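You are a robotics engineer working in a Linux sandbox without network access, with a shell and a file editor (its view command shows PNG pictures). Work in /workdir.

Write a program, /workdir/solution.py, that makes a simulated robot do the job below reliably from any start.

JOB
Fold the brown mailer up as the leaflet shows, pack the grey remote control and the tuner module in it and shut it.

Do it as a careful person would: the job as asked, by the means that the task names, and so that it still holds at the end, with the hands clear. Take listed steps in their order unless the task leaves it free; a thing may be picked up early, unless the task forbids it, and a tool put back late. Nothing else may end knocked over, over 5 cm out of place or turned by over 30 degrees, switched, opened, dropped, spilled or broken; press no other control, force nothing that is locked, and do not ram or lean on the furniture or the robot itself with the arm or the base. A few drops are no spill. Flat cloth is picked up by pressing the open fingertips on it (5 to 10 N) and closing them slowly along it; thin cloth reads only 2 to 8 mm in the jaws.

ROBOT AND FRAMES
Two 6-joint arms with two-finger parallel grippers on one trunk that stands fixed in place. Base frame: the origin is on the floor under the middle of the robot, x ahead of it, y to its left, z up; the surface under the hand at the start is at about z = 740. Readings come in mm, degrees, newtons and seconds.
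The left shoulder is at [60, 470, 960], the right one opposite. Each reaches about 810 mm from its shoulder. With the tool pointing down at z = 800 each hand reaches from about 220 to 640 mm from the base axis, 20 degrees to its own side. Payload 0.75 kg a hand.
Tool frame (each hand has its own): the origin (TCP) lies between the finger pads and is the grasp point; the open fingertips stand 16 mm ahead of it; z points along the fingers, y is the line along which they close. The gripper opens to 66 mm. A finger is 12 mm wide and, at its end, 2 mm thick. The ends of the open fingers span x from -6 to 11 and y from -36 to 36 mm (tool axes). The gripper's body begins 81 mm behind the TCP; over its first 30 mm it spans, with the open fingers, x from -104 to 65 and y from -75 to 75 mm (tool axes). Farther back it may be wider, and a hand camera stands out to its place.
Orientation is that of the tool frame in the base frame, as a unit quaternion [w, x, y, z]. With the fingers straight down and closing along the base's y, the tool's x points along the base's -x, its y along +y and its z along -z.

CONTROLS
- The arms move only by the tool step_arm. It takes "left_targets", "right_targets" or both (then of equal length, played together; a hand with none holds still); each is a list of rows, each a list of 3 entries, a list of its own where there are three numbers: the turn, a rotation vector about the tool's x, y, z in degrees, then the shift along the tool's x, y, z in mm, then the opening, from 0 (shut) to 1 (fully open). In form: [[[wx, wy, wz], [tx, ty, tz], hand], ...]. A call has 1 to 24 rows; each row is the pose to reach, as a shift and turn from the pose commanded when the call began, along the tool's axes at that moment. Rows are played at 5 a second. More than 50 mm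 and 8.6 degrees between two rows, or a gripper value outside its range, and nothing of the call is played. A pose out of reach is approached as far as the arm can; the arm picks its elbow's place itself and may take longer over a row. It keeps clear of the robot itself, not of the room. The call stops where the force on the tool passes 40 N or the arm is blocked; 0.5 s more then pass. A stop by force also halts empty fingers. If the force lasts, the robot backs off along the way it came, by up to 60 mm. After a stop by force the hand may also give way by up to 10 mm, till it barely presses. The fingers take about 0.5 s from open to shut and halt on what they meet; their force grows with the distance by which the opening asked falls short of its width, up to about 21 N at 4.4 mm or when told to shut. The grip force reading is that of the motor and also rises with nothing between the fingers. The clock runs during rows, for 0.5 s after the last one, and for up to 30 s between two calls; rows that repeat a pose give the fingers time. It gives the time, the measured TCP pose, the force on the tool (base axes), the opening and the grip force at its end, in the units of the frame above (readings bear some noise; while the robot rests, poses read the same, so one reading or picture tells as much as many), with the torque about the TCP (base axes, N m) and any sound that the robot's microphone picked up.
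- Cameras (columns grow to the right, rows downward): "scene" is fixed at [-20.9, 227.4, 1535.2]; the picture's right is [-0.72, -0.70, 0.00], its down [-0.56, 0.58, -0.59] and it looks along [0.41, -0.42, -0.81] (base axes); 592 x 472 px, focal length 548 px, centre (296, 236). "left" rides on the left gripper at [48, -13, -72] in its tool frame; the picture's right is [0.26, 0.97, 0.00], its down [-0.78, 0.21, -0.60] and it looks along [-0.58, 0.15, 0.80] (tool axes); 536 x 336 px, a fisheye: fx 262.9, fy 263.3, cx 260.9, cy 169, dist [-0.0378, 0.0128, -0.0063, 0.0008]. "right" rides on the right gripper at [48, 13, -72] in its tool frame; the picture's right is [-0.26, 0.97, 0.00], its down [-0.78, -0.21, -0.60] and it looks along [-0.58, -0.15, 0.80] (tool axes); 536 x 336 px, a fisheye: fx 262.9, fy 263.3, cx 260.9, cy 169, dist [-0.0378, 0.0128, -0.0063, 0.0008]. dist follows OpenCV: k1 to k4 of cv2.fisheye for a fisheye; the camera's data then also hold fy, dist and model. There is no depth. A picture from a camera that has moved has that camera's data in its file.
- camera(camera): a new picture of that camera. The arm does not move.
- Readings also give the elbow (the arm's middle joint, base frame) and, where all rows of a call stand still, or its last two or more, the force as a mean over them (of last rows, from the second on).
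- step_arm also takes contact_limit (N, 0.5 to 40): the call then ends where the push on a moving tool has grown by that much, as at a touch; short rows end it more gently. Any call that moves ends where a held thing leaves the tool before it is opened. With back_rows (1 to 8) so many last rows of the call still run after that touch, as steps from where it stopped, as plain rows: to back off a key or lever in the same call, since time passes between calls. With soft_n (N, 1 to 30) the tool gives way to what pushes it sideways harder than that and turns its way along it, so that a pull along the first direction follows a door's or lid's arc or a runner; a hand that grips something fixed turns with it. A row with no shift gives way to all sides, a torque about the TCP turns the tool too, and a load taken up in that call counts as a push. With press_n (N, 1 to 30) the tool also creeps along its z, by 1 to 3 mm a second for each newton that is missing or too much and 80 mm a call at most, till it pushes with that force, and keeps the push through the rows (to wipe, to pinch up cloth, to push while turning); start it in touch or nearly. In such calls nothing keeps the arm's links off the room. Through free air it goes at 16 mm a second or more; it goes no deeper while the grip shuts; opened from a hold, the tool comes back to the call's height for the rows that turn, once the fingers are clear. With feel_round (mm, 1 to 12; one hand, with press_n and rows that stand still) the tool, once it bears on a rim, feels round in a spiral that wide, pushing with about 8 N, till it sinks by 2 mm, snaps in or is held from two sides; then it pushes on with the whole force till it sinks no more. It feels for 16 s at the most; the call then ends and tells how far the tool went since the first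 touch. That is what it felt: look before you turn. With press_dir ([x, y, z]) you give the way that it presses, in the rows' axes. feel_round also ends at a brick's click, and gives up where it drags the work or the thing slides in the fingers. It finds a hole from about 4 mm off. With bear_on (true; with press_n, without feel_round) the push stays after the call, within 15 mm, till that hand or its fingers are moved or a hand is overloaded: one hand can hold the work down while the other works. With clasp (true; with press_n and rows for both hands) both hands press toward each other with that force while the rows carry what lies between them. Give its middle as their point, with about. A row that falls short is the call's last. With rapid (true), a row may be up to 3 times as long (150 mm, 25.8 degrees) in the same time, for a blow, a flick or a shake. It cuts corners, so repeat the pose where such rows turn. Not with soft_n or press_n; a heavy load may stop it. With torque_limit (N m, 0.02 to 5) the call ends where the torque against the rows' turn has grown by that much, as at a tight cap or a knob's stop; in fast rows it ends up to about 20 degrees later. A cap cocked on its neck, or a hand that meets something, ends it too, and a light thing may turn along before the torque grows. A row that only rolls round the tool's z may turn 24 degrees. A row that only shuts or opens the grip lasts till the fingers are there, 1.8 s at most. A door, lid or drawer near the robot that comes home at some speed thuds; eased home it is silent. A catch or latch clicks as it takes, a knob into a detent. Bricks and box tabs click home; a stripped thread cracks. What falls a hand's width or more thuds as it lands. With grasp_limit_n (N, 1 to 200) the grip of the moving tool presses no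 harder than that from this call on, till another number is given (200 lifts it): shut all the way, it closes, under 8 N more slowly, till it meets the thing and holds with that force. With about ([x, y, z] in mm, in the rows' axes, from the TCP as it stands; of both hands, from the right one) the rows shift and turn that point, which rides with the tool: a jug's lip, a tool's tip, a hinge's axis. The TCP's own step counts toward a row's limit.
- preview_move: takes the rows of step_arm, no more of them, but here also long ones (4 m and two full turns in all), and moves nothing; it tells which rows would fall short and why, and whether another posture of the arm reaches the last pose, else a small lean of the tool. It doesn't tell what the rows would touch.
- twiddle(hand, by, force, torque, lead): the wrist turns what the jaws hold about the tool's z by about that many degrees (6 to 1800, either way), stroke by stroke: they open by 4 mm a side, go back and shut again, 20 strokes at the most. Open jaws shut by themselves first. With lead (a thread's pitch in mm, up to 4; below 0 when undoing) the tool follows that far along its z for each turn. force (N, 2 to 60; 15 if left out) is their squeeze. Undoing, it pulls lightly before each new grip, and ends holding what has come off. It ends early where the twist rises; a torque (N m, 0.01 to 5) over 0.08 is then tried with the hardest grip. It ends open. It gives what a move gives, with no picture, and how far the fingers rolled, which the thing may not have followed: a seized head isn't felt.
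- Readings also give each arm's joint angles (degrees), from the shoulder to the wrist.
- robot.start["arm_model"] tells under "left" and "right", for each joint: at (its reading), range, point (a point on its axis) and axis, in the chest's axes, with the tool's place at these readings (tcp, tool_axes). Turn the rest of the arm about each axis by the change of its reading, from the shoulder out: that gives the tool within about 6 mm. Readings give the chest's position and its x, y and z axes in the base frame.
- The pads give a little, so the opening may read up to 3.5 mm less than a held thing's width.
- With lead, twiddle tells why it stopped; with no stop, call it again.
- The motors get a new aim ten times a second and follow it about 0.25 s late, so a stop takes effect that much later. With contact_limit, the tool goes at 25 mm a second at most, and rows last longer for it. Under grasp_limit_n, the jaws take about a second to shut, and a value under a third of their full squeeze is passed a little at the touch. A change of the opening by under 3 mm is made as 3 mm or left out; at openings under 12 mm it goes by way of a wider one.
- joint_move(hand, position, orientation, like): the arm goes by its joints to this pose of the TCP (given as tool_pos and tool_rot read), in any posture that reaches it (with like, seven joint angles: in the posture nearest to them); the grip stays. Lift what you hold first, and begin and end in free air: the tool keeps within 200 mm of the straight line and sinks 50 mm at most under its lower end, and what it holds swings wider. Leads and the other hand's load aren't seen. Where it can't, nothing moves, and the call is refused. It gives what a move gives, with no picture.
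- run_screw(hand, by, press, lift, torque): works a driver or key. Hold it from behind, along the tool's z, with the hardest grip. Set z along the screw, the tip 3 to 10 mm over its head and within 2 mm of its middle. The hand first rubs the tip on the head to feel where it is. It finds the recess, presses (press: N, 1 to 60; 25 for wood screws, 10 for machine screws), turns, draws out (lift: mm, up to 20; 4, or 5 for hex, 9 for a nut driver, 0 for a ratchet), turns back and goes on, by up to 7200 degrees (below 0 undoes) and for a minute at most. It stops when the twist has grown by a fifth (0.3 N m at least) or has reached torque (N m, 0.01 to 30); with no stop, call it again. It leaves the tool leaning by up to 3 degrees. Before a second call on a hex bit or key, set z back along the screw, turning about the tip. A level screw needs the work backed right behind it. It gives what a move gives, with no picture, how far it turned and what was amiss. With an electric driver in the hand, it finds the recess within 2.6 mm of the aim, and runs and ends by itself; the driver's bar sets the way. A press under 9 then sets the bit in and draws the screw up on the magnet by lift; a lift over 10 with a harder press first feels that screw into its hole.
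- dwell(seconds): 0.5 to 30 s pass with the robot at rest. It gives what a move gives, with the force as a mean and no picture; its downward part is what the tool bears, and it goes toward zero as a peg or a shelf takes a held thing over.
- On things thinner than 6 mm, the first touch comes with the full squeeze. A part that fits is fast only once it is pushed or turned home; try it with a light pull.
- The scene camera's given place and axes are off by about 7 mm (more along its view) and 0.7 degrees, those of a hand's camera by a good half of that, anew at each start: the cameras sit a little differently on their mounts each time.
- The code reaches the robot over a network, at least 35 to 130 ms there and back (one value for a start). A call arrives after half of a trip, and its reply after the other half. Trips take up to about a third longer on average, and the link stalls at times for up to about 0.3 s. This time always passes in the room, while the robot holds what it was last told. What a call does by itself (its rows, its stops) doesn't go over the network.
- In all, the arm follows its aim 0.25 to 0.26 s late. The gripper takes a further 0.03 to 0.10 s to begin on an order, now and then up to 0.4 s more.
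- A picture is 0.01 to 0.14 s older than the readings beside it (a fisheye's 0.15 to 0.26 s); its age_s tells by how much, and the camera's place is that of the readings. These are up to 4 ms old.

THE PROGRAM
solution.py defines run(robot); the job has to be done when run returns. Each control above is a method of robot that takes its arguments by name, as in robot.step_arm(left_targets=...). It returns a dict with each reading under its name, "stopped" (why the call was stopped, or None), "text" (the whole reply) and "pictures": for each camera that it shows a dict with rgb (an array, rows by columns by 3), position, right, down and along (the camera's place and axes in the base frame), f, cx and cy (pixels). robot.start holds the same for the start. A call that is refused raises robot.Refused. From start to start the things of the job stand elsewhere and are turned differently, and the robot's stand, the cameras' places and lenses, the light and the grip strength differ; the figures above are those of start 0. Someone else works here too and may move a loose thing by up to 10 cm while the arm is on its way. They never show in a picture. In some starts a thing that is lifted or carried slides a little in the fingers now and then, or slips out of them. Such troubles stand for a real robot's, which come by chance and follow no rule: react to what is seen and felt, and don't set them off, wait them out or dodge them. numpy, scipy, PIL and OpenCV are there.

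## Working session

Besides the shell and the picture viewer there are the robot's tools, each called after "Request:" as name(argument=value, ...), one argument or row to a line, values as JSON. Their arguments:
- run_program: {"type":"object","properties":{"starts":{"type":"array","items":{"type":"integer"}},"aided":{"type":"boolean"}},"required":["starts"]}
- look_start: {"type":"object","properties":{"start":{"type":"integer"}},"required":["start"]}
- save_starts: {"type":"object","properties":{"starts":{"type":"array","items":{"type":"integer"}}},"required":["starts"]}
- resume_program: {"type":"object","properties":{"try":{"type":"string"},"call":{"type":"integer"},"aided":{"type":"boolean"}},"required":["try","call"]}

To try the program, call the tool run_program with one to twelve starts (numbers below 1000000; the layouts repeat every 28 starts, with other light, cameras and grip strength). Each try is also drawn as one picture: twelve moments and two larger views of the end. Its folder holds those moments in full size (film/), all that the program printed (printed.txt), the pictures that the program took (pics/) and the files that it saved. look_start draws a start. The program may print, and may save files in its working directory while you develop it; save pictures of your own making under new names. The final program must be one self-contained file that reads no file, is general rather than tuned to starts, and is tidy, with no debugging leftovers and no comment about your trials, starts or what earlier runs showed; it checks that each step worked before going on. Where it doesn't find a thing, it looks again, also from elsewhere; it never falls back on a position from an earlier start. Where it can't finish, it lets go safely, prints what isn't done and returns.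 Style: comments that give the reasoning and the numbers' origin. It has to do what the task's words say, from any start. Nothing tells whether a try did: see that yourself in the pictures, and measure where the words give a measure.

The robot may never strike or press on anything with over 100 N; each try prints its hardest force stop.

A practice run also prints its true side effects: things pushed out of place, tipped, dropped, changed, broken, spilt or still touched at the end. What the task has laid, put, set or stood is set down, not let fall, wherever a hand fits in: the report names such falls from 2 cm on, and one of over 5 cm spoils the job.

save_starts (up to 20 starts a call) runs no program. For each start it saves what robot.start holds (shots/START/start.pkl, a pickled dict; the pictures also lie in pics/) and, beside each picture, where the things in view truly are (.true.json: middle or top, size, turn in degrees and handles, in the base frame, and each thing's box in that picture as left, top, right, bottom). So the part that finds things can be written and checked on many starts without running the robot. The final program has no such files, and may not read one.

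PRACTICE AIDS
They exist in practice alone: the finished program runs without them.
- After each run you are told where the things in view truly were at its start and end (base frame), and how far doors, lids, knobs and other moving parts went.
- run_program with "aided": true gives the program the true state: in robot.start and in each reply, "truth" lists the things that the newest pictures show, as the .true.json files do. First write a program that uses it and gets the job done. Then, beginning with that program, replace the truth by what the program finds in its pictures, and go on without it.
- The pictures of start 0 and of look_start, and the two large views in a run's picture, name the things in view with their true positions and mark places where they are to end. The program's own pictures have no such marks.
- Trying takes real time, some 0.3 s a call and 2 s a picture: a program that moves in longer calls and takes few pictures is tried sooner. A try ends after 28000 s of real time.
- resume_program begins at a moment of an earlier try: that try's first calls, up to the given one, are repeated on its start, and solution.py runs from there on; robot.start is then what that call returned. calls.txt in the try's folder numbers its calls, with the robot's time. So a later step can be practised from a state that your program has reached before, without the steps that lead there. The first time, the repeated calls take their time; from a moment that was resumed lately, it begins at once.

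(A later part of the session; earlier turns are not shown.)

```bash
cd /workdir; ls; wc -l src/*.py; cat mk.sh rs.sh; ls runs | tail -12
```

```text
__pycache__
an1.py
an2.py
an3.py
cam0.py
clear.py
dev
dq.py
dry.py
dry2.py
dv.py
fr.py
lidopt.py
lidsim.py
mk.sh
pics
pv.py
rs.sh
runs
sag.py
shots
side.py
solution.py
src
srch.py
st.py
start0
sv.py
tg.py
tg2.py
tm.py
tools.py
top.py
tr.py
v
  119 src/a_head.py
   73 src/b_model.py
  283 src/c_vision.py
  302 src/d_arms.py
  145 src/e_bench.py
  222 src/f_setup.py
  402 src/g_fold.py
  371 src/h_pack.py
  120 src/probe.py
 2037 total
#!/bin/bash
# mk.sh final | mk.sh [until] [run_dir mark]
cd /workdir; cat src/[a-h]_*.py > solution.py
[ "$1" = final ] && exit
cat src/probe.py >> solution.py
echo "UNTIL = '$1'" >> solution.py
if [ -n "$2" ]; then echo "RESUME = ('$2', '$3')" >> solution.py; grep "MARK $3 " runs/$2/say.txt; else echo "RESUME = None" >> solution.py; fi
[ -f src/extra.py ] && cat src/extra.py >> solution.py
python3 -m py_compile solution.py
#!/bin/bash
# rs.sh N [grep pattern]: say.txt of the last N runs (headline lines only unless a pattern is given)
cd /workdir
for d in $(ls -d runs/* | tail -${1:-1}); do echo "== $d"; if [ -n "$2" ]; then grep -E "$2" $d/say.txt; else grep -vE '^#[0-9]+ \. ' $d/say.txt; fi | cut -c1-${W:-170}; done
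095_start43
096_start30
097_start43
098_start43
099_start43
100_start43
101_start36
101_start46
101_start48
101_start52
101_start56
101_start57
```

```bash
cd /workdir; cat src/h_pack.py
```

```text
# ------------------------------------------------------------------------------------- packing
# The lid stands over the back wall, so a hand only gets into the tray leaning toward the front.
# Both goods therefore go in at the back, and the first is drawn forward to make room.

INSIDE = ((-35, 90, 190, -80, 85, 0), (-45, 60, 200, -40, 88, 0))      # poses that see the tray's floor


def leaning(bench, turn, x, z, lean, grip=0.0, force=(0, 0, 0)):
    """The row for fingertips in the tray's middle plane, with the jaws closing from front to back."""
    R = rot(Y_AXIS, -lean) @ aim(turn, 90)
    return Row(bench.B @ pose(vec(x, 0, z) - TIP[2] * R[:, 2], R), grip, bench.B[:3, :3] @ force)


def leaning_turn(bench, arm):
    return max((90, -90), key=lambda turn: arm.margin(leaning(bench, turn, 16, 10, 22).pose))


def at_front(bench, arm, x, y, z, grip):
    return bench.at(arm, (x, y, z), aim(-90, 85), grip)


def hold_front(bench, arm, x, y):
    """Pinch the front wall from above, slide the tray to x and y by it, and press it down."""
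    bench.survey(arm)
    bench.travel(arm, at_front(bench, arm, -75, 220, 100, .45))
    bench.go(arm, *(at_front(bench, arm, x, 28, z, .45) for x, z in ((-75, 90), (-57, 72), (-57, 38))), mm=15, wait=1)
    bench.grip(arm, 0.0, grasp_limit_n=200)
    if not .8 < arm.width < 2 * CARD:
        raise Trouble('the front wall is not between the fingers')
    slide_tray(bench, arm, x, y)
    bench.press(arm, 3, 6, 8)


def free_front(bench, arm):
    bench.press(arm, 4, 0)
    bench.grip(arm, .4)
    bench.go(arm, *(at_front(bench, arm, *point, .4) for point in ((-57, 28, 72), (-75, 28, 90), (-75, 220, 100))))
    bench.park(arm)


def put_in(bench, arm, name, x, lean, extra):
    """Set a good down in the tray at x; its lower edge is 5 mm plus extra over the fingers' reach."""
    bench.survey(arm)
    if not bench.is_near(on_table(WORK_X, WORK_Y, 0), 30, 10):
        hold_front(bench, arm, WORK_X, WORK_Y)
        free_front(bench, arm)
        bench.survey(arm)
    bench.park(arm)
    arm = pick(bench, name)
    turn, width = leaning_turn(bench, arm), GOODS[name][0]
    z = CARD + 5 + width / 2 * cos_sin(lean)[1] + extra

    def row(height, grip=0.0):
        # Going down half as slanted as the hand leans keeps both fingers clear of the walls.
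        return leaning(bench, turn, x - (height - z) * np.tan(np.radians(lean)) / 2, height, lean, grip)

    carry(bench, arm, arm.line([Row(pose(90 * Z_AXIS) @ arm.row.pose, 0.0)], mm=15))
    carry(bench, arm, arm.swing(Row(pose(230 * arm.sign * Y_AXIS) @ row(120).pose, 0.0)))
    carry(bench, arm, arm.line([row(120), row(z + 8)], mm=15))
    bench.go(arm, row(z), mm=3, wait=1)
    del bench.goods[name]
    arm.load = None
    bench.grip(arm, (width + 8) / OPEN)
    bench.go(arm, row(z + 25, arm.row.grip), mm=8)
    bench.go(arm, row(130, arm.row.grip), mm=15)
    return arm


def find_inside(bench, view, name, x_range):
    """How far back in the tray a good lies."""
    allowed = Plan.cover([apply(bench.B, [(x_range[i], y, 0) for i, y in ((0, -55), (1, -55), (1, 55), (0, 55))])])
    score, T = find_block([view], GOODS[name], allowed, CARD)
    T, fit = fit_block(view, pose(CARD * Z_AXIS) @ T, GOODS[name])
    if score < .5 or fit.share < .3:
        raise Trouble(f'the {name} is not in the mailer')
    return (inv(bench.B) @ T)[0, 3]


def shift_tuner(bench, arm, start, end):
    """Move the tuner from one x to another: pushed from behind if the lid lets the hand, else drawn by its top."""
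    turn, top = leaning_turn(bench, arm), CARD + GOODS['tuner module'][2]

    def row(x, z, force=(0, 0, 0)):
        # The lean keeps the hand clear of the lid at the back, and the fingers of the front wall ahead.
        return leaning(bench, turn, x, z, np.interp(x, (-18, 27), (15, 26)), force=force)

    if end < start < -5:
        # The slanting finger meets the tuner's upper edge with its tip 28 mm from the middle.
        start, end, z, force = start + 33, end + 28, top - 6, (0, 0, 0)
    else:
        spot = 12 if start < end else 6
        start, end, z, force = start + spot, end + spot, top - 1, (.7 * np.sign(end - start), 0, -3)
    bench.travel(arm, row(-12, 130))
    bench.go(arm, row(max(start - 6, -18), z + 25), mm=15)
    bench.go(arm, row(start, z), mm=4, wait=1)
    bench.trace(arm, [row(x, z, force) for x in (start, *np.linspace(start, end, 12))])
    bench.go(arm, row(end - 2, 60), row(-12, 130), mm=12)


def settle_tuner(bench, arm, search, wanted):
    """Look for the tuner within one range of x and bring it into another; returns the last view."""
    for _ in range(5):
        view = bench.survey(arm, INSIDE)
        x = find_inside(bench, view, 'tuner module', search)
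        if wanted[0] < x < wanted[1]:
            return view
        shift_tuner(bench, arm, x, np.mean(wanted))
    raise Trouble('the tuner module could not be brought to its place in the mailer')


def pack(bench, name, *place):
    """Put a good in, unless an earlier try did; returns a hand to look into the tray with."""
    return put_in(bench, hand_for(bench, name), name, *place) if name in bench.goods else bench.right


def pack_tuner(bench):
    arm = pack(bench, 'tuner module', 16, 22, 0)
    settle_tuner(bench, arm, (-36, 36), (-30, -16))     # leaves 45 mm or more for the remote
    bench.park(arm)


def pack_remote(bench):
    arm = pack(bench, 'remote control', 28, 27, 3)
    # The opening fingers push the tuner forward, but the tuck has to come down in front of it.
    find_inside(bench, settle_tuner(bench, arm, (-36, -5), (-29, -8)), 'remote control', (5, 36))
    bench.park(arm)


# ------------------------------------------------------------------------------ shutting the lid

SHUT_X = 360        # the lid's top is reached only this near


def crease_tuck(bench, arm):
    """Pinch the tuck from the side and roll it to 112 degrees; it springs back to about 55."""
    lid = panel_frames(bench.angles)['lid']

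    def row(angle, y=53, grip=0.0):
        T = lid @ turn_about((TUCK_X, 0, 0), -Y_AXIS, angle) @ pose((TUCK_X + 35, y, 0), aim(-90, 0, 90))
        return bench.at(arm, T[:3, 3], T[:3, :3], grip)

    now = bench.angles['tuck']
    bench.expect('tuck', 54)
    bench.travel(arm, row(now, 170, .6))
    bench.go(arm, row(now, 53, .6), mm=15, wait=1)
    bench.grip(arm, 0.0, grasp_limit_n=200)
    bench.trace(arm, map(row, [*np.arange(now, 112, 4.5), 112, 112, *range(105, 55, -7)]))
    bench.grip(arm, .4)
    bench.go(arm, row(56, 170, .4), mm=15)


def crease_wing(bench, arm):
    """Sweep a wing round with one fingertip and press it flat on the lid; it springs back to square."""
    lid, name = panel_frames(bench.angles)['lid'], f'{arm.name} wing'

    def row(out, ahead, grip=1.0, force=(0, 0)):
        # Low on the wing, so that the push bends the wing's crease and not the lid's.
        T = lid @ pose((LID_X + 57, WING_Y + out, ahead), aim(-90, 0, -90) @ rot(Y_AXIS, 15))
        return bench.at(arm, T[:3, 3], T[:3, :3], grip, -1, lid[:3, :3] @ (0, *force))

    def behind(angle):
        (c, s), r = cos_sin(angle), np.interp(angle, (30, 90), (45, 39))
        give = np.interp(angle, (0, 25, 50, 100), (0, 6, 6, 0))         # the lid yields to the push
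        return row(r * c + 2 * s, r * s - 2 * c + give, force=(-s, c))

    bench.expect(name, 91)
    bench.travel(arm, Row(pose(50 * Z_AXIS) @ row(130, -22).pose, 1.0))
    bench.go(arm, row(80, -22), row(45, -22), mm=15)
    bench.trace(arm, map(behind, range(-20, 143, 6)))
    bench.trace(arm, [row(-32, HALF + 33 * g, g) for g in (.8, .6, .4, .2, .1, 0, 0, 0)], grasp_limit_n=10)
    bench.trace(arm, [row(-32, HALF + 33 * g, g) for g in (.3, .6, 1)]
                + [row(*p) for p in ((-20, 42), (0, 45), (20, 42), (40, 40), (70, 40), (100, 40))], grasp_limit_n=200)


def crease_lid(bench, arm, y):
    """Crease the wing on this hand's side, and the tuck, while the other hand holds the tray at y."""
    holder, wing = bench.other(arm), f'{arm.name} wing'
    hold_front(bench, holder, SHUT_X, y)
    bench.survey(arm, (ASIDE, ABOVE))
    if bench.angles['tuck'] < 25:
        crease_tuck(bench, arm)
    if bench.angles[wing] < 78:
        crease_wing(bench, arm)
    bench.park(arm)
    free_front(bench, holder)
    bench.survey(holder)
    bench.park(holder)
    if bench.angles['tuck'] < 25 or bench.angles[wing] < 78:
        raise Trouble(f'the tuck or the {wing} does not stay folded')


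def crease_right(bench):
    crease_lid(bench, bench.right, 0)


def crease_left(bench):
    # The left hand will lie level, 12 cm over the table, and has to clear the neighbour's things.
    crease_lid(bench, bench.left, min(bench.left_edge - 305, 0))


def outside(bench, arm, name, r, lid, tuck, R, force=0.0, off=0.0):
    """The row for shut fingertips on the outside of the lid or the tuck, r from its crease."""
    T = panel_frames({'back': 90, 'lid': lid, 'tuck': tuck})[name]
    inward = T[:3, 2]
    corner = max((R @ (x, y, 0) for x in (-5.5, 0, 5.5) for y in (-2, 0, 2)), key=lambda c: c @ inward - .01 * c @ c)
    point = apply(T, (PANELS[name][1][0] + r, 0, -HALF - off))
    # On the tuck, friction carries a quarter as much again toward the crease.
    return bench.at(arm, point - corner, R, force=force * (inward - .25 * (name == 'tuck') * T[:3, 0]))


def tuck_in(bench):
    """Fold the tuck under and tip the lid, till the tuck is behind the front wall; then press the lid home.

    The tuck's edge clears that wall only if it is bent by 104 degrees when the lid passes 60. Bent
    by much more than 120, it would keep too little spring to hold the lid shut. The left fingertips
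    bend the tuck. The right ones tip the lid a little faster, so that the tuck slides down the left
    ones and not off them; their push also keeps the light box from sliding away.
    """
    left, right = bench.arms
    trims = dict.fromkeys(bench.arms, np.zeros(3))

    def on_lid(lid, force=0.0, off=0.0):
        R = aim(np.interp(lid, (20, 50), (-112, -90)), np.interp(lid, (20, 50), (36, 62)), -90)
        return outside(bench, right, 'lid', 50, lid, 0, R, force, off - 1.5)

    def on_tuck(lid, tuck, r, force=0.0, off=0.0):
        return outside(bench, left, 'tuck', r, lid, tuck, aim(-20, np.interp(lid + tuck, (100, 165), (70, 55))), force, off)

    def play(paths, lid):
        """The arms yield by up to 6 mm a newton here, so what one falls short is added to its next rows."""
        bench.play({arm: [row._replace(pose=pose(trims[arm]) @ row.pose) for row in paths[arm]] for arm in paths})
        across = bench.B[:3, :3] @ rot(Y_AXIS, -lid) @ X_AXIS
        for arm, rows in paths.items():
            short = apply(rows[-1].pose, TIP) - apply(arm.tool(), TIP)
            # Along the lid, the right hand would only drag the box.
            trims[arm] = trims[arm] + .6 * (short if arm is left else across * (across @ short))

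    # The lid's and the tuck's angle, the left fingertips' distance from the crease, and both hands' forces.
    stations = vec((0, 53, 44, 0, 0), (10, 70, 44, .6, 0), (20, 85, 43, 1.1, .5), (32, 101, 41, 1.6, 1.3),
                   (44, 111, 38, 2, 2.4), (53, 114, 36, 2.2, 3.2), (62, 114, 33, 2.4, 3.7), (71, 108, 28, 2.4, 4))
    stations[:, 0] = stations[:, 0].clip(bench.angles['lid'])       # after a miss, the lid rests half shut
    bench.travel(left, Row(pose((0, 100, 10)) @ on_tuck(*stations[0, :4], 30).pose, 0.0))
    for off in (16, 7):
        play({left: left.line([on_tuck(*stations[0, :4], off)], mm=12)}, 0)
    for a, b in zip(stations, stations[1:3]):
        play({left: [on_tuck(*p[:4]) for p in np.linspace(a, b, 7)[1:]]}, 0)
    lid, force = stations[2, 0], stations[2, 4]
    bench.travel(right, Row(pose((0, -140, 70)) @ on_lid(lid, 0, 20).pose, 0.0))
    play({right: right.line([on_lid(lid, 0, 20)], mm=15)}, lid)
    play({right: [on_lid(lid, 0, off) for off in (16, 12, 8, 4, 0)] + [on_lid(lid, force)]}, lid)
    for a, b in zip(stations[2:], stations[3:]):
        for part in np.split(np.linspace(a, b, 9)[1:], 2):
            play({left: [on_tuck(*p[:4]) for p in part], right: [on_lid(p[0], p[4]) for p in part]}, part[-1, 0])
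    # The tuck's edge is now 17 mm down behind the front wall.
    play({left: [on_tuck(71, 107, 28, force, off) for force, off in ((1.5, 0), (.7, 0), (0, 5), (0, 15), (0, 25), (0, 35))],
          right: [on_lid(lid, 5) for lid in (73, 75, 77, 79, 81, 83)]}, 83)
    play({right: [on_lid(90, force) for force in (6, 8, 10, 10, 6, 3, 0)]}, 90)
    bench.play({arm: arm.line([Row(pose(90 * Z_AXIS) @ arm.row.pose, 0.0)]) for arm in bench.arms})
    bench.park(*bench.arms)


def press_lid(bench, arm):
    """Press on the lid near its front; returns how far it then stands over the walls."""
    def row(force, off=0):
        return outside(bench, arm, 'lid', 92, 90, 90, aim(-60, 85), force, off)

    bench.travel(arm, row(0, 70))
    bench.go(arm, row(0, 15), mm=15)
    bench.trace(arm, [row(0, off) for off in (12, 9, 6, 3, 0)] + [row(force) for force in (2, 4, 6, 6)])
    height = (arm.tool() - arm.row.pose)[2, 3]
    bench.rise(arm, 70)
    return height


def check_lid(bench):
    bench.expect('lid', 90, 90)
    bench.angles['tuck'] = 60.0     # as it rests when it is free; in the box it is out of sight
    bench.survey(bench.right, (ASIDE, ABOVE))
    if bench.angles['lid'] < 72:
        raise Trouble('the lid did not stay shut')


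def shut_lid(bench):
    if bench.angles['lid'] < 62:
        if not bench.is_near(on_table(SHUT_X, bench.B[1, 3], 0), 30, 10) and bench.angles['lid'] < 20:
            hold_front(bench, bench.right, SHUT_X, 0)
            free_front(bench, bench.right)
        bench.survey(bench.left, (ASIDE, ABOVE))
        bench.park(bench.left)
        bench.doubts['lid'] = np.linspace(0, 90, 13)
        tuck_in(bench)
    check_lid(bench)
    if press_lid(bench, bench.right) > 7:
        raise Trouble('something keeps the lid from shutting fully')
    check_lid(bench)
    bench.park(bench.right)


# ----------------------------------------------------------------------------------- the whole job

# Each step begins and ends with the hands parked, and goes on from how it finds things.
STEPS = ((set_up, 'find the mailer'),
         (make_room, 'lay it within reach'),
         (prepare_left, 'crease the flaps on the left'),
         (prepare_right, 'crease the flaps on the right'),
         (tilt_back, 'lift the back wall'),
         (tilt_front, 'lift the front wall'),
         (fold_right, 'raise these walls and lock the right side over their ears'),
         (fold_left, 'lock the left side'),
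         (pack_tuner, 'pack the tuner module'),
         (pack_remote, 'pack the remote control'),
         (crease_right, 'fold the tuck and the right wing'),
         (crease_left, 'fold the left wing'),
         (shut_lid, 'shut the lid'))


def retreat(bench):
    """Let go safely from wherever a step ended; a hand that holds the mailer down goes last."""
    for arm in sorted(bench.arms, key=lambda arm: arm not in bench.movers):
        for _ in range(3):
            with suppress(Trouble, bench.robot.Refused):
                if holds(arm):
                    put_back(bench, arm)
                bench.back_out(arm)
                bench.park(arm)
                break


def take_stock(bench):
    """See how things stand after a step that went wrong."""
    for name in ('front', 'back'):
        if not bench.locked and bench.angles[name] > 45:
            bench.expect(name, 48)      # it was only held up, and has sprung back
    if bench.sightings:
        bench.survey(bench.right)
        bench.park(bench.right)
    for arm in bench.arms:
        if arm.load and not holds(arm):
            name, arm.load = arm.load, None
            try:
                locate_goods(bench, [name])
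            except Trouble:
                del bench.goods[name]       # not on the table: the packing looks for it in the tray
            bench.park(*bench.arms)


def attempt(bench, step):
    """Try a step up to four times; returns why the last try failed, or None."""
    for tries in range(4):
        try:
            if tries:
                take_stock(bench)
            return step(bench)
        except (Trouble, bench.robot.Refused) as trouble:
            why = trouble
            retreat(bench)
        if any(map(holds, bench.arms)):
            break       # any further move would open the hand in mid-air
    return why


def run(robot):
    bench = Bench(robot)
    for done, (step, _) in enumerate(STEPS):
        why = attempt(bench, step)
        if why:
            print(f'Gave up: {why}. Not done: {"; ".join(task for _, task in STEPS[done:])}.')
            return
    print('The mailer is folded, packed and shut.')
```

```bash
cd /workdir; cat src/probe.py; grep -n "MARK" runs/101_start52/say.txt; ls runs/101_start52
```

```text
# ============================ development probe (not part of the final program)
import pickle, copy, inspect, traceback, time, os, sys
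np.set_printoptions(precision=1, suppress=True, linewidth=250)
TN = {n: 'brown mailer ' + {'front': 'front wall', 'back': 'back wall', 'lid': 'lid', 'tuck': 'tuck flap'}.get(
    n, n.replace('outer', 'outer wall').replace('top', 'wall top').replace('inner', 'inner wall').replace('wing', 'lid wing')) for n in list(PANELS)[1:]}
def short(n): return ''.join(w[0] for w in n.split()[:-1]) + n.split()[-1][:3] if ' ' in n else n
class Spy:
    def __init__(s, robot):
        s.robot, s.start, s.Refused = robot, robot.start, robot.Refused
        s.moves = []; s.n = 0; s.ang = {}; s.B = None; s.things = {}; s.lines = []; s.log = []; s.states = {}; s.shown = {}; s.last = robot.start; s.t0 = time.time(); s.note(robot.start)
    def note(s, r):
        T = r.get('truth')
        if T:
            T = {t['name']: t for t in (T['things'] if isinstance(T, dict) else T)}; s.things.update(T)
            s.ang.update({n: T[k]['now'] for n, k in TN.items() if k in T}); m = T.get('brown mailer')
            if m: s.B = on_table(*m['centre'][:2], m['yaw'] + 90)
        return r
    def call(s, f, k):
        r = s.note(getattr(s.robot, f)(**k)); s.n += 1
        if f != 'camera': s.last = r
        if r.get('stopped'): s.say('STOP', r['stopped'][:80])
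        if r.get('heard'): s.say('HEARD', r['heard'])
        for key in r:
            if 'out of reach' in key: s.say('REACH', key[:6], str(r[key])[:150])
        return r
    def step_arm(s, **k): return s.call('step_arm', k)
    def joint_move(s, **k): s.say('. sync', k['hand']); return s.call('joint_move', k)
    def camera(s, **k): return s.call('camera', k)
    def dwell(s, **k): return s.call('dwell', k)
    def say(s, *a): s.lines.append(f'#{s.n} ' + ' '.join(str(np.round(x, 1)) if isinstance(x, (np.ndarray, float)) else str(x) for x in a))
    def changes(s):
        now = {k: round(v) for k, v in s.ang.items()}; out = ' '.join(f'{short(k)}={v}' for k, v in now.items() if abs(v - s.shown.get(k, 0)) > 1)
        s.shown.update({k: v for k, v in now.items() if abs(v - s.shown.get(k, 0)) > 1})
        if s.B is not None:
            b = vec(*s.B[:2, 3], yaw_of(s.B)).round().astype(int)
            if abs(b - s.shown.get('B', 0)).max() > 1: s.shown['B'] = b; out += f' B{b}'
        return out
def caller():
    skip = ('caller', 'play', 'trace', 'go', 'travel', 'grip', 'press', 'rise', 'park', 'carry', 'pin_command', 'look', 'survey', 'measure', 'play2', 'wrapped', '<genexpr>', '<listcomp>')
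    f = inspect.currentframe()
    while f.f_code.co_name in skip: f = f.f_back
    return f'{f.f_code.co_name}:{f.f_lineno - f.f_code.co_firstlineno}'
def wrap(cls, name):
    def deco(g):
        f = cls[name] if isinstance(cls, dict) else getattr(cls, name)
        def wrapped(*a, **k): return g(f, *a, **k)
        cls.__setitem__(name, wrapped) if isinstance(cls, dict) else setattr(cls, name, wrapped)
    return deco
@wrap(Rig, 'play')
def play(f, b, paths, *a, **k):
    s = b.robot
    if hasattr(type(s.robot), 'check'): s.robot.check(b, b.orders_for(paths), caller())
    try: return f(b, paths, *a, **k)
    finally:
        for arm in paths:
            q = arm.solve(arm.reading); o = arm.order
            if q is not None: s.moves.append((s.n, arm.name, caller(), o.joints, o.lead, arm.solve(o.command), q, o.row.force))
        for arm in list(paths)[:2 if 'tuck_in' in caller() else 1]:
          if b.B is not None: s.say('.', caller(), arm.name[0], b.tip(arm), 'e', (b.tip(arm) - arm.mirror @ apply(inv(b.B) @ arm.row.pose, TIP)).round().astype(int), 'F', (arm.mirror @ b.B[:3, :3].T @ s.last[arm.name + '_ft_force']).round().astype(int), 'w', arm.width, 'o', int(norm(s.last[b.other(arm).name + '_ft_force'])), s.changes())
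@wrap(Rig, 'look')
def look(f, b, arm=None):
    s = b.robot; v = f(b, arm); v.arm = arm
    s.log.append(dict(n=s.n, cam=arm.name if arm else 'scene', by=caller(), picture=v.picture, camera=v.camera, seen=v.seen > 0, B=b.B, angles=dict(b.angles), tB=s.B, tang=dict(s.ang), things={k: t for k, t in s.things.items() if 'mailer' not in k}, goods=dict(b.goods)))
    return v
def off(s, B): return None if s.B is None else vec(*(inv(s.B) @ B)[:2, 3], yaw_of(inv(s.B) @ B))
FITS = []
@wrap(Fit, '__init__')
def fit_init(f, self, *a): f(self, *a); FITS.append(self)
def fit_says(): x = FITS[-1]; return f'n{x.count} s{x.share:.2f} e{x.error:.2f}'
@wrap(Bench, 'measure')
def measure(f, b, view, B):
    scans = list(b.doubts); ok = f(b, view, B); s = b.robot; s.log[-1].update(fitB=b.B, fit=dict(b.angles), ok=ok, scans=scans)
    s.say('SURVEY', caller(), view.arm.name[0], ok, fit_says(), 'B', vec(*b.B[:2, 3], yaw_of(b.B)).round(), 'off', off(s, b.B), ' '.join(f'{short(k)}={v:.0f}/{s.ang.get(k, -99):.0f}' for k, v in b.angles.items() if (abs(v - s.ang.get(k, v)) > 5 or k in (scans or ()))))
    return ok
@wrap(Bench, 'fit_errors')
def fit_errors(f, b): m = f(b); b.robot.say('. cal', b.sightings[-1].arm.name[0], fit_says(), 'misfit', m, 'off', off(b.robot, b.B)); return m
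@wrap(globals(), 'fit_block')
def _fit_block(f, view, T, size):
    R, fit = f(view, T, size); s = SPY[0]; t = s.things.get('tuner module' if size[0] == 40 else 'grey remote control')
    s.say('BLOCK', caller(), fit_says(), vec(*R[:2, 3], yaw_of(R)).round(), 'off', t and vec(*(R[:2, 3] - t['centre'][:2]), (yaw_of(R) - t['yaw'] + 90) % 180 - 90)); return R, fit
@wrap(globals(), 'find_block')
def _find_block(f, view, size, *a):
    sc, T = f(view, size, *a); SPY[0].say('. find', size[1], f'{sc:.2f}', vec(*T[:2, 3], yaw_of(T)).round()); return sc, T
@wrap(globals(), 'map_table')
def _map_table(f, b, v): f(b, v); b.robot.say('MAP room', b.room, 'edge', b.left_edge)
@wrap(globals(), 'free_spot')
def _free_spot(f, b, *a): r = f(b, *a); b.robot.say('SPOT', a[0], vec(*r)); return r
SPY = []
def freeze(b):
    return dict(known={a.name: a.command_known for a in b.arms}, B=b.B, angles=dict(b.angles), goods=dict(b.goods), places=list(b.places), sightings=[(x.arm.name, *x[1:]) for x in b.sightings], more={k: copy.deepcopy(v) for k, v in vars(b).items() if k not in ('robot', 'movers', 'arms', 'left', 'right', 'sightings', 'B', 'angles', 'goods', 'places')},
                arms=[(a.errors, tuple(a.order.row), tuple(a.order[1:])) for a in b.arms], spy=(b.robot.n, dict(b.robot.ang), b.robot.B, dict(b.robot.things)), last={k: v for k, v in b.robot.last.items() if k != 'pictures'})
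def thaw(b, st):
    b.B, b.angles, b.goods, b.places = st['B'], dict(st['angles']), dict(st['goods']), list(st['places']); vars(b).update(st['more'])
    b.sightings = [Sighting(getattr(b, x[0]), *x[1:]) for x in st['sightings']]
    for a, (e, row, rest) in zip(b.arms, st['arms']): a.errors = e; a.command_known = st.get('known', {}).get(a.name, True); a.order = Order(Row(*row), *rest)
    s = b.robot; s.n, s.ang, s.B, s.things = st['spy']
@wrap(globals(), 'retreat')
def _retreat(f, b):
    e = sys.exc_info()[1]; b.robot.say('TROUBLE', [f'{x.name}:{x.lineno}' for x in traceback.extract_tb(e.__traceback__) if x.name != 'wrapped'][1:], repr(e)[:130]); print(b.robot.lines[-1][-150:])
    if STRICT: raise KeyError('strict')
    f(b)
STRICT = False
def run(robot):
    s = Spy(robot); SPY[:] = [s]; b = Bench(s); names = [f.__name__ for f, _ in STEPS]; first = 0
    try:
        if RESUME:
            thaw(b, pickle.load(open(f'/workdir/runs/{RESUME[0]}/states.pkl', 'rb'))[RESUME[1]]); first = names.index(RESUME[1]) + 1
        if hasattr(type(robot), 'prepare'): first = robot.prepare(b, names, first)
        for f, _ in STEPS[first:]:
            why = attempt(b, f)
            if why: s.say('GAVE UP', f.__name__, why); print(s.lines[-1]); return
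            s.states[f.__name__] = freeze(b); s.say('MARK', f.__name__, 't', s.last.get('t'), f'real {time.time() - s.t0:.0f}', s.changes())
            if f.__name__ == UNTIL: break
        print('ok')
    except Exception as e:
        s.say('FAIL', [f'{x.name}:{x.lineno}' for x in traceback.extract_tb(e.__traceback__) if x.name != 'wrapped'][1:], repr(e)); print(s.lines[-1][-150:])
    finally:
        open('say.txt', 'w').write('\n'.join(s.lines) + '\n'); pickle.dump(s.moves, open('moves.pkl', 'wb')); pickle.dump(s.log, open('log.pkl', 'wb')); pickle.dump(s.states, open('states.pkl', 'wb'))
24:#26 MARK set_up t 45.2 real 21 
94:#101 MARK make_room t 178.0 real 92 
132:#143 MARK prepare_left t 278.6 real 131 
170:#185 MARK prepare_right t 379.7 real 167 
188:#202 MARK tilt_back t 415.7 real 181 
206:#219 MARK tilt_front t 452.3 real 194 
264:#282 MARK fold_right t 606.5 real 255 
306:#327 MARK fold_left t 715.8 real 303 
338:#353 MARK pack_tuner t 763.9 real 318 
372:#379 MARK pack_remote t 813.1 real 333 
401:#410 MARK crease_right t 894.4 real 366 
424:#433 MARK crease_left t 950.3 real 387 
calls.txt
film
film.png
log.pkl
moves.pkl
pics
printed.txt
say.txt
solution.py
states.pkl
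```

```bash
cd /workdir; cat src/a_head.py src/b_model.py src/e_bench.py
```

```text
"""Fold the brown mailer, pack the remote control and the tuner module, and shut the lid.

Units are mm, degrees and newtons. Poses are 4x4 matrices.

The mailer's own frame has its origin on the table under the middle of the floor panel, X toward
the lid, Y to the left and z up. Moves are written once, for the left hand on the left side, and
mirrored for the right hand.
"""
import re
from collections import namedtuple
from contextlib import suppress

import cv2
import numpy as np
from scipy.ndimage import map_coordinates
from scipy.optimize import least_squares
from scipy.spatial.transform import Rotation

inv, norm = np.linalg.inv, np.linalg.norm
X_AXIS, Y_AXIS, Z_AXIS = np.eye(3)
TABLE = 740.0


class Trouble(Exception):
    """A move was stopped or cannot be made, or a step did not work."""


class Slipped(Trouble):
    """What the hand carried has left it."""


# ------------------------------------------------------------------------------------ geometry

def vec(*values):
    return np.array(values, float)


def cos_sin(angle):
    return np.cos(np.radians(angle)), np.sin(np.radians(angle))


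def rot(axis, angle):
    """Turn about an axis (Rodrigues' formula)."""
    x, y, z = np.asarray(axis, float) / norm(axis)
    c, s = cos_sin(angle)
    K = vec((0, -z, y), (z, 0, -x), (-y, x, 0))
    return np.eye(3) + s * K + (1 - c) * K @ K


def from_rotvec(w):
    return Rotation.from_rotvec(w, degrees=True).as_matrix()


def to_rotvec(R):
    return Rotation.from_matrix(R).as_rotvec(degrees=True)


def pose(p=(0, 0, 0), R=np.eye(3)):
    T = np.eye(4)
    T[:3, :3], T[:3, 3] = R, p
    return T


def from_six(v):
    """Pose from a shift and a rotation vector."""
    return pose(v[:3], from_rotvec(v[3:]))


def to_six(T):
    return np.r_[T[:3, 3], to_rotvec(T[:3, :3])]


def on_table(x, y, yaw):
    return pose((x, y, TABLE), rot(Z_AXIS, yaw))


def planar(v):
    """Shift in x and y, and turn about z."""
    return pose((v[0], v[1], 0), rot(Z_AXIS, v[2]))


def yaw_of(T):
    return np.degrees(np.arctan2(T[1, 0], T[0, 0]))


def apply(T, points):
    return np.asarray(points, float) @ T[:3, :3].T + T[:3, 3]


def turn_about(point, axis, angle):
    R = rot(axis, angle)
    return pose(vec(*point) - R @ vec(*point), R)


def blend(T0, T1, share):
    return T0 @ from_six(share * to_six(inv(T0) @ T1))


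def gap(T0, T1):
    """Distance and angle between two poses."""
    d = to_six(inv(T0) @ T1)
    return norm(d[:3]), norm(d[3:])


def aim(heading, pitch, roll=0.0):
    """Tool axes for fingers that point along a heading and by pitch below level.

    With roll 0 the jaws are level and the hand's camera is underneath.
    """
    return rot(Z_AXIS, heading) @ rot(Y_AXIS, 90 + pitch) @ rot(Z_AXIS, roll)


def dense(corners, step):
    """Points round a polygon, at most step apart."""
    corners = np.asarray(corners, float)
    return np.concatenate([np.linspace(a, b, int(norm(b - a) / step) + 1, endpoint=False)
                           for a, b in zip(corners, np.roll(corners, -1, 0))])


# ---------------------------------------------------------------------------- mailer and goods

CARD = 2.8                      # thickness of the corrugated card
HALF = CARD / 2
# Creases of the flat blank, as measured on it, in the mailer's frame.
WALL_X, LID_X, TUCK_X, END_X = 56.4, 117.6, 227.2, 282.0
EAR_Y, SIDE_Y, TOP_Y, WING_Y = 90.0, 93.3, 154.4, 82.4


def blank_panels():
    """name: (parent, a point on its crease, the crease's axis, outline); parents come first."""
    def both_sides(half):
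        return half + [(x, -y) for x, y in reversed(half)]

    def both_ends(half):
        return half + [(-x, y) for x, y in reversed(half)]

    front = [(-107.5, .1), (-108.8, 5), (-112.5, 8.7), (-117.5, 10), (-117.5, EAR_Y), (-WALL_X, EAR_Y)]
    tuck = [(TUCK_X, 78.5), (260, 78.5), (268.4, 76.8), (275.6, 72), (280.3, 65), (END_X, 56.5)]
    ear = [(60.5, EAR_Y), (60.5, 140), (63, 143), (99.5, 143), (113.3, 118.5), (115.3, EAR_Y)]
    inner = [(54, 161.2), (51, 221), (40, 221), (38, 224), (21, 224), (19, 221)]
    wing = [(120.7, WING_Y), (122.3, 92), (127.5, 103.5), (136.5, 114), (149.5, 125), (166, 135),
            (202.5, 135), (220.5, WING_Y)]
    panels = {
        'floor': (None, None, None, both_sides([(-WALL_X, SIDE_Y), (WALL_X, SIDE_Y)])),
        'front': ('floor', (-WALL_X, 0, 0), Y_AXIS, both_sides(front)),
        'back': ('floor', (WALL_X, 0, 0), -Y_AXIS, both_sides([(WALL_X, EAR_Y), (LID_X, EAR_Y)])),
        'lid': ('back', (LID_X, 0, 0), -Y_AXIS, both_sides([(LID_X, WING_Y), (TUCK_X, WING_Y)])),
        'tuck': ('lid', (TUCK_X, 0, 0), -Y_AXIS, both_sides(tuck))}
    for side, sign in (('left', 1), ('right', -1)):
        for name, parent, crease, outline in (
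                ('front ear', 'front', EAR_Y, [(-x, y) for x, y in ear]),
                ('back ear', 'back', EAR_Y, ear),
                ('outer', 'floor', SIDE_Y, both_ends([(58, SIDE_Y), (58, TOP_Y)])),
                ('top', f'{side} outer', TOP_Y, both_ends([(54, TOP_Y), (54, 161.2)])),
                ('inner', f'{side} top', 161.2, both_ends(inner)),
                ('wing', 'lid', WING_Y, wing)):
            panels[f'{side} {name}'] = (parent, (0, sign * crease, 0), sign * X_AXIS,
                                        [(x, sign * y) for x, y in outline])
    return panels


PANELS = blank_panels()
RIMS = {name: dense(panel[3], 4) for name, panel in PANELS.items()}
# Width, length and height; the tuner's plug, 12 mm long, is left out.
GOODS = {'tuner module': (40, 68, 17), 'remote control': (42, 132, 17)}


def panel_frames(angles):
    """Where each panel's middle plane goes, in the mailer's frame, at these crease angles."""
    frames = {'floor': pose((0, 0, HALF))}
    for name, (parent, point, axis, _) in PANELS.items():
        if parent:
            frames[name] = frames[parent] @ turn_about(point, axis, angles.get(name, 0.0))
    return frames


def mailer_faces(B, angles):
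    """Both faces of every panel, as polygons in the room, for a mailer at pose B."""
    frames = panel_frames(angles)
    return [apply(B @ frames[name], np.c_[rim, np.full(len(rim), z)])
            for name, rim in RIMS.items() for z in (-HALF, HALF)]


def block_faces(T, size):
    """Faces of a block that stands at pose T with its width along x."""
    w, l, h = size[0] / 2, size[1] / 2, size[2]
    ring = [(w, l), (-w, l), (-w, -l), (w, -l)]
    faces = [[(*c, z) for c in ring] for z in (0, h)]
    faces += [[(*a, 0), (*b, 0), (*b, h), (*a, h)] for a, b in zip(ring, ring[1:] + ring[:1])]
    return [apply(T, dense(face, 3)) for face in faces]




# --------------------------------------------------------------------- keeping track of the mailer

# Hand poses for pictures: the fingertips' x, y and z from the mailer, heading, pitch and roll.
# Two show the whole mailer. Calibration takes poses like those of the work, because the errors
# of the readings change with the posture.
ABOVE, ASIDE = (-70, 60, 200, -15, 88, 0), (-40, 150, 190, -60, 80, 0)
FIRST_SIGHTS = ((0, 90, 200, -20, 90, 0), (20, 70, 140, -40, 75, 70), (0, 150, 130, -90, 60, 0),
                (60, 120, 120, -100, 65, -70))
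CLOSE_SIGHTS = (ABOVE, (-60, 100, 100, -20, 70, 30), (0, 20, 100, -60, 60, 90), (0, 150, 100, -90, 60, 0),
                (60, 120, 100, -110, 60, -70), (60, 80, 110, -70, 85, -80), (0, 20, 100, -60, 60, -90), ASIDE)

# A picture of the flat blank: the joint readings, the camera's pose from the blank, how well that
# is known, and the number of the place where the blank lay.
Sighting = namedtuple('Sighting', 'arm joints weights camera sureness place')


class Bench(Rig):
    """The robot, and what it knows of the mailer: its pose B and its crease angles."""

    def __init__(self, robot):
        super().__init__(robot)
        self.B, self.angles = None, dict.fromkeys(list(PANELS)[1:], 0.0)
        self.doubts = {}        # crease: the angles to try for it in the next survey
        self.locked = set()     # the names of the sides whose tabs are home
        self.sightings, self.places = [], []
        self.goods = {}         # name: pose, while it lies on the table
        self.mat = self.area = self.room = self.left_edge = self.home = None        # see map_table

    def at(self, arm, point, R, grip=0.0, finger=0, force=(0, 0, 0)):
        """The row that puts the fingertips at a point; all in the mailer's frame, mirrored for the right hand.

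        With finger 1 or -1 it is the tip of the finger on that side of the tool's y.
        """
        R = arm.mirror @ R @ arm.mirror
        tip = TIP + finger * arm.sign * grip * OPEN / 2 * Y_AXIS
        return Row(self.B @ pose(arm.mirror @ point - R @ tip, R), grip, self.B[:3, :3] @ arm.mirror @ force)

    def tip(self, arm):
        """Where the fingertips are, in the terms of at()."""
        return arm.mirror @ apply(inv(self.B) @ arm.tool(), TIP)

    def find_blank(self):
        """Roughly; the scene camera is asked first, as it is less far off than the hands."""
        for height in (0, 90):
            self.play({arm: arm.swing(Row(pose((330, (330 - height) * arm.sign, 1000 + height),
                                               aim(-20 * arm.sign, 90)), 1.0)) for arm in self.arms})
            for arm in (None, *self.arms):
                score, self.B = find_blank(self.look(arm))
                if score > .55:
                    return
        raise Trouble('the flat mailer was not found')

    def calibrate(self, sights):
        """Learn the errors of both arms' readings from pictures of the flat blank.

        The left hand looks first and last, so if someone moves the blank meanwhile, the pictures
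        disagree. Then they are dropped and taken again.
        """
        for _ in range(3):
            before = len(self.sightings), [arm.errors for arm in self.arms]
            self.places.append(self.B)
            if all(self.sight_blank(arm, some) for arm, some in
                   ((self.left, sights), (self.right, sights), (self.left, sights[:1]))):
                return
            del self.sightings[before[0]:], self.places[-1]
            self.left.errors, self.right.errors = before[1]
            self.find_blank()
        raise Trouble('the arms could not be calibrated on the blank')

    def sight_blank(self, arm, sights):
        """Take pictures from these poses; tells whether most were good and agree with all before."""
        good, misfit = 0, 0.0
        for x, y, z, heading, pitch, roll in sights:
            R = arm.mirror @ aim(heading, pitch, roll) @ arm.mirror
            poses = [pose(self.B[:3, 3] + arm.mirror @ (x, y + nearer, z) - R @ TIP, R) for nearer in (0, 40, 80, 120)]
            self.travel(arm, Row(max(poses, key=lambda T: min(arm.margin(T), 10)), 1.0), wait=1)
            camera, fit = fit_camera(self.look(arm), self.B, sum(s.arm is arm for s in self.sightings) < 3)
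            if fit.count > 60 and fit.share > .6:
                # Beside the picture's own error there is play in the joints: 0.4 mm and 0.12 degrees.
                spread = inv(fit.information) + np.diag(np.repeat((.4, .12), 3) ** 2)
                q = arm.solve(arm.reading)
                self.sightings.append(Sighting(arm, q, arm.weights(q), inv(self.B) @ camera,
                                               np.linalg.cholesky(inv(spread)).T, len(self.places) - 1))
                good, misfit = good + 1, self.fit_errors()
        self.park(arm)
        return good > len(sights) / 2 and misfit < 6

    def fit_errors(self):
        """Fit the errors and the blank's places to all sightings; returns the worst one's misfit."""
        n = len(ERROR_SIZES)

        def unpack(x):
            return ({self.left: x[:n], self.right: x[n:2 * n]},
                    [B @ planar(d) for B, d in zip(self.places, x[2 * n:].reshape(-1, 3))])

        def misfits(x):
            errors, places = unpack(x * sizes)
            return np.concatenate([x] + [
                s.sureness @ to_six(inv(places[s.place] @ s.camera) @ s.arm.true_pose(s.joints, errors[s.arm], s.weights)
                                    @ s.arm.mount @ from_six(errors[s.arm][12:18])) for s in self.sightings])

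        sizes = np.r_[ERROR_SIZES, ERROR_SIZES, (40, 40, 6) * len(self.places)]
        start = np.r_[self.left.errors, self.right.errors, (0, 0, 0) * len(self.places)] / sizes
        result = least_squares(misfits, start, loss='soft_l1', f_scale=2, max_nfev=8)
        errors, self.places = unpack(result.x * sizes)
        self.B = self.places[-1]
        for arm in self.arms:
            arm.errors = errors[arm]
            arm.order = arm.order._replace(row=arm.row._replace(pose=arm.pose_at(arm.order.joints)))
        return norm(result.fun[len(sizes):].reshape(-1, 6), axis=1).max() / np.sqrt(6)

    def expect(self, name, angle, most=100):
        """A crease is being worked: it should come to rest at this angle, but may be anywhere up to most."""
        self.angles[name], self.doubts[name] = angle, np.linspace(0, most, 13)

    def survey(self, arm, sights=(ABOVE, ASIDE)):
        """Measure the mailer's pose and creases anew, from the first of these poses that shows it well."""
        for x, y, z, *angles in sights:
            self.travel(arm, self.at(arm, (x, y, z), aim(*angles), 1.0), wait=1)
            view = self.look(arm)
            if self.measure(view, self.B) or self.measure(view, scan_place(view, self.B, self.angles)):
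                return view
        raise Trouble('the mailer does not look as it should')

    def measure(self, view, B):
        """Fit the mailer to a view, and keep the result if most of the silhouette agrees."""
        # A crease that has not been worked springs back flat; a worked one may rest some degrees off.
        loose = {name: 5 if abs(angle) > 5 else 1 for name, angle in self.angles.items()}
        angles = self.angles
        for _ in range(2):
            for name, choices in self.doubts.items():
                angles = {**angles, name: scan_crease(view, B, angles, name, choices)}
                loose[name] = 8
            B, angles, fit = fit_mailer(view, B, angles, loose)
        if fit.count < 60 or fit.share < .5:
            return False
        self.B, self.angles = B, {name: angle if loose[name] > 1 else 0.0 for name, angle in angles.items()}
        self.doubts = {}
        return True

    def is_near(self, goal, mm, deg):
        distance, angle = gap(self.B, goal)
        return distance < mm and angle < deg
```

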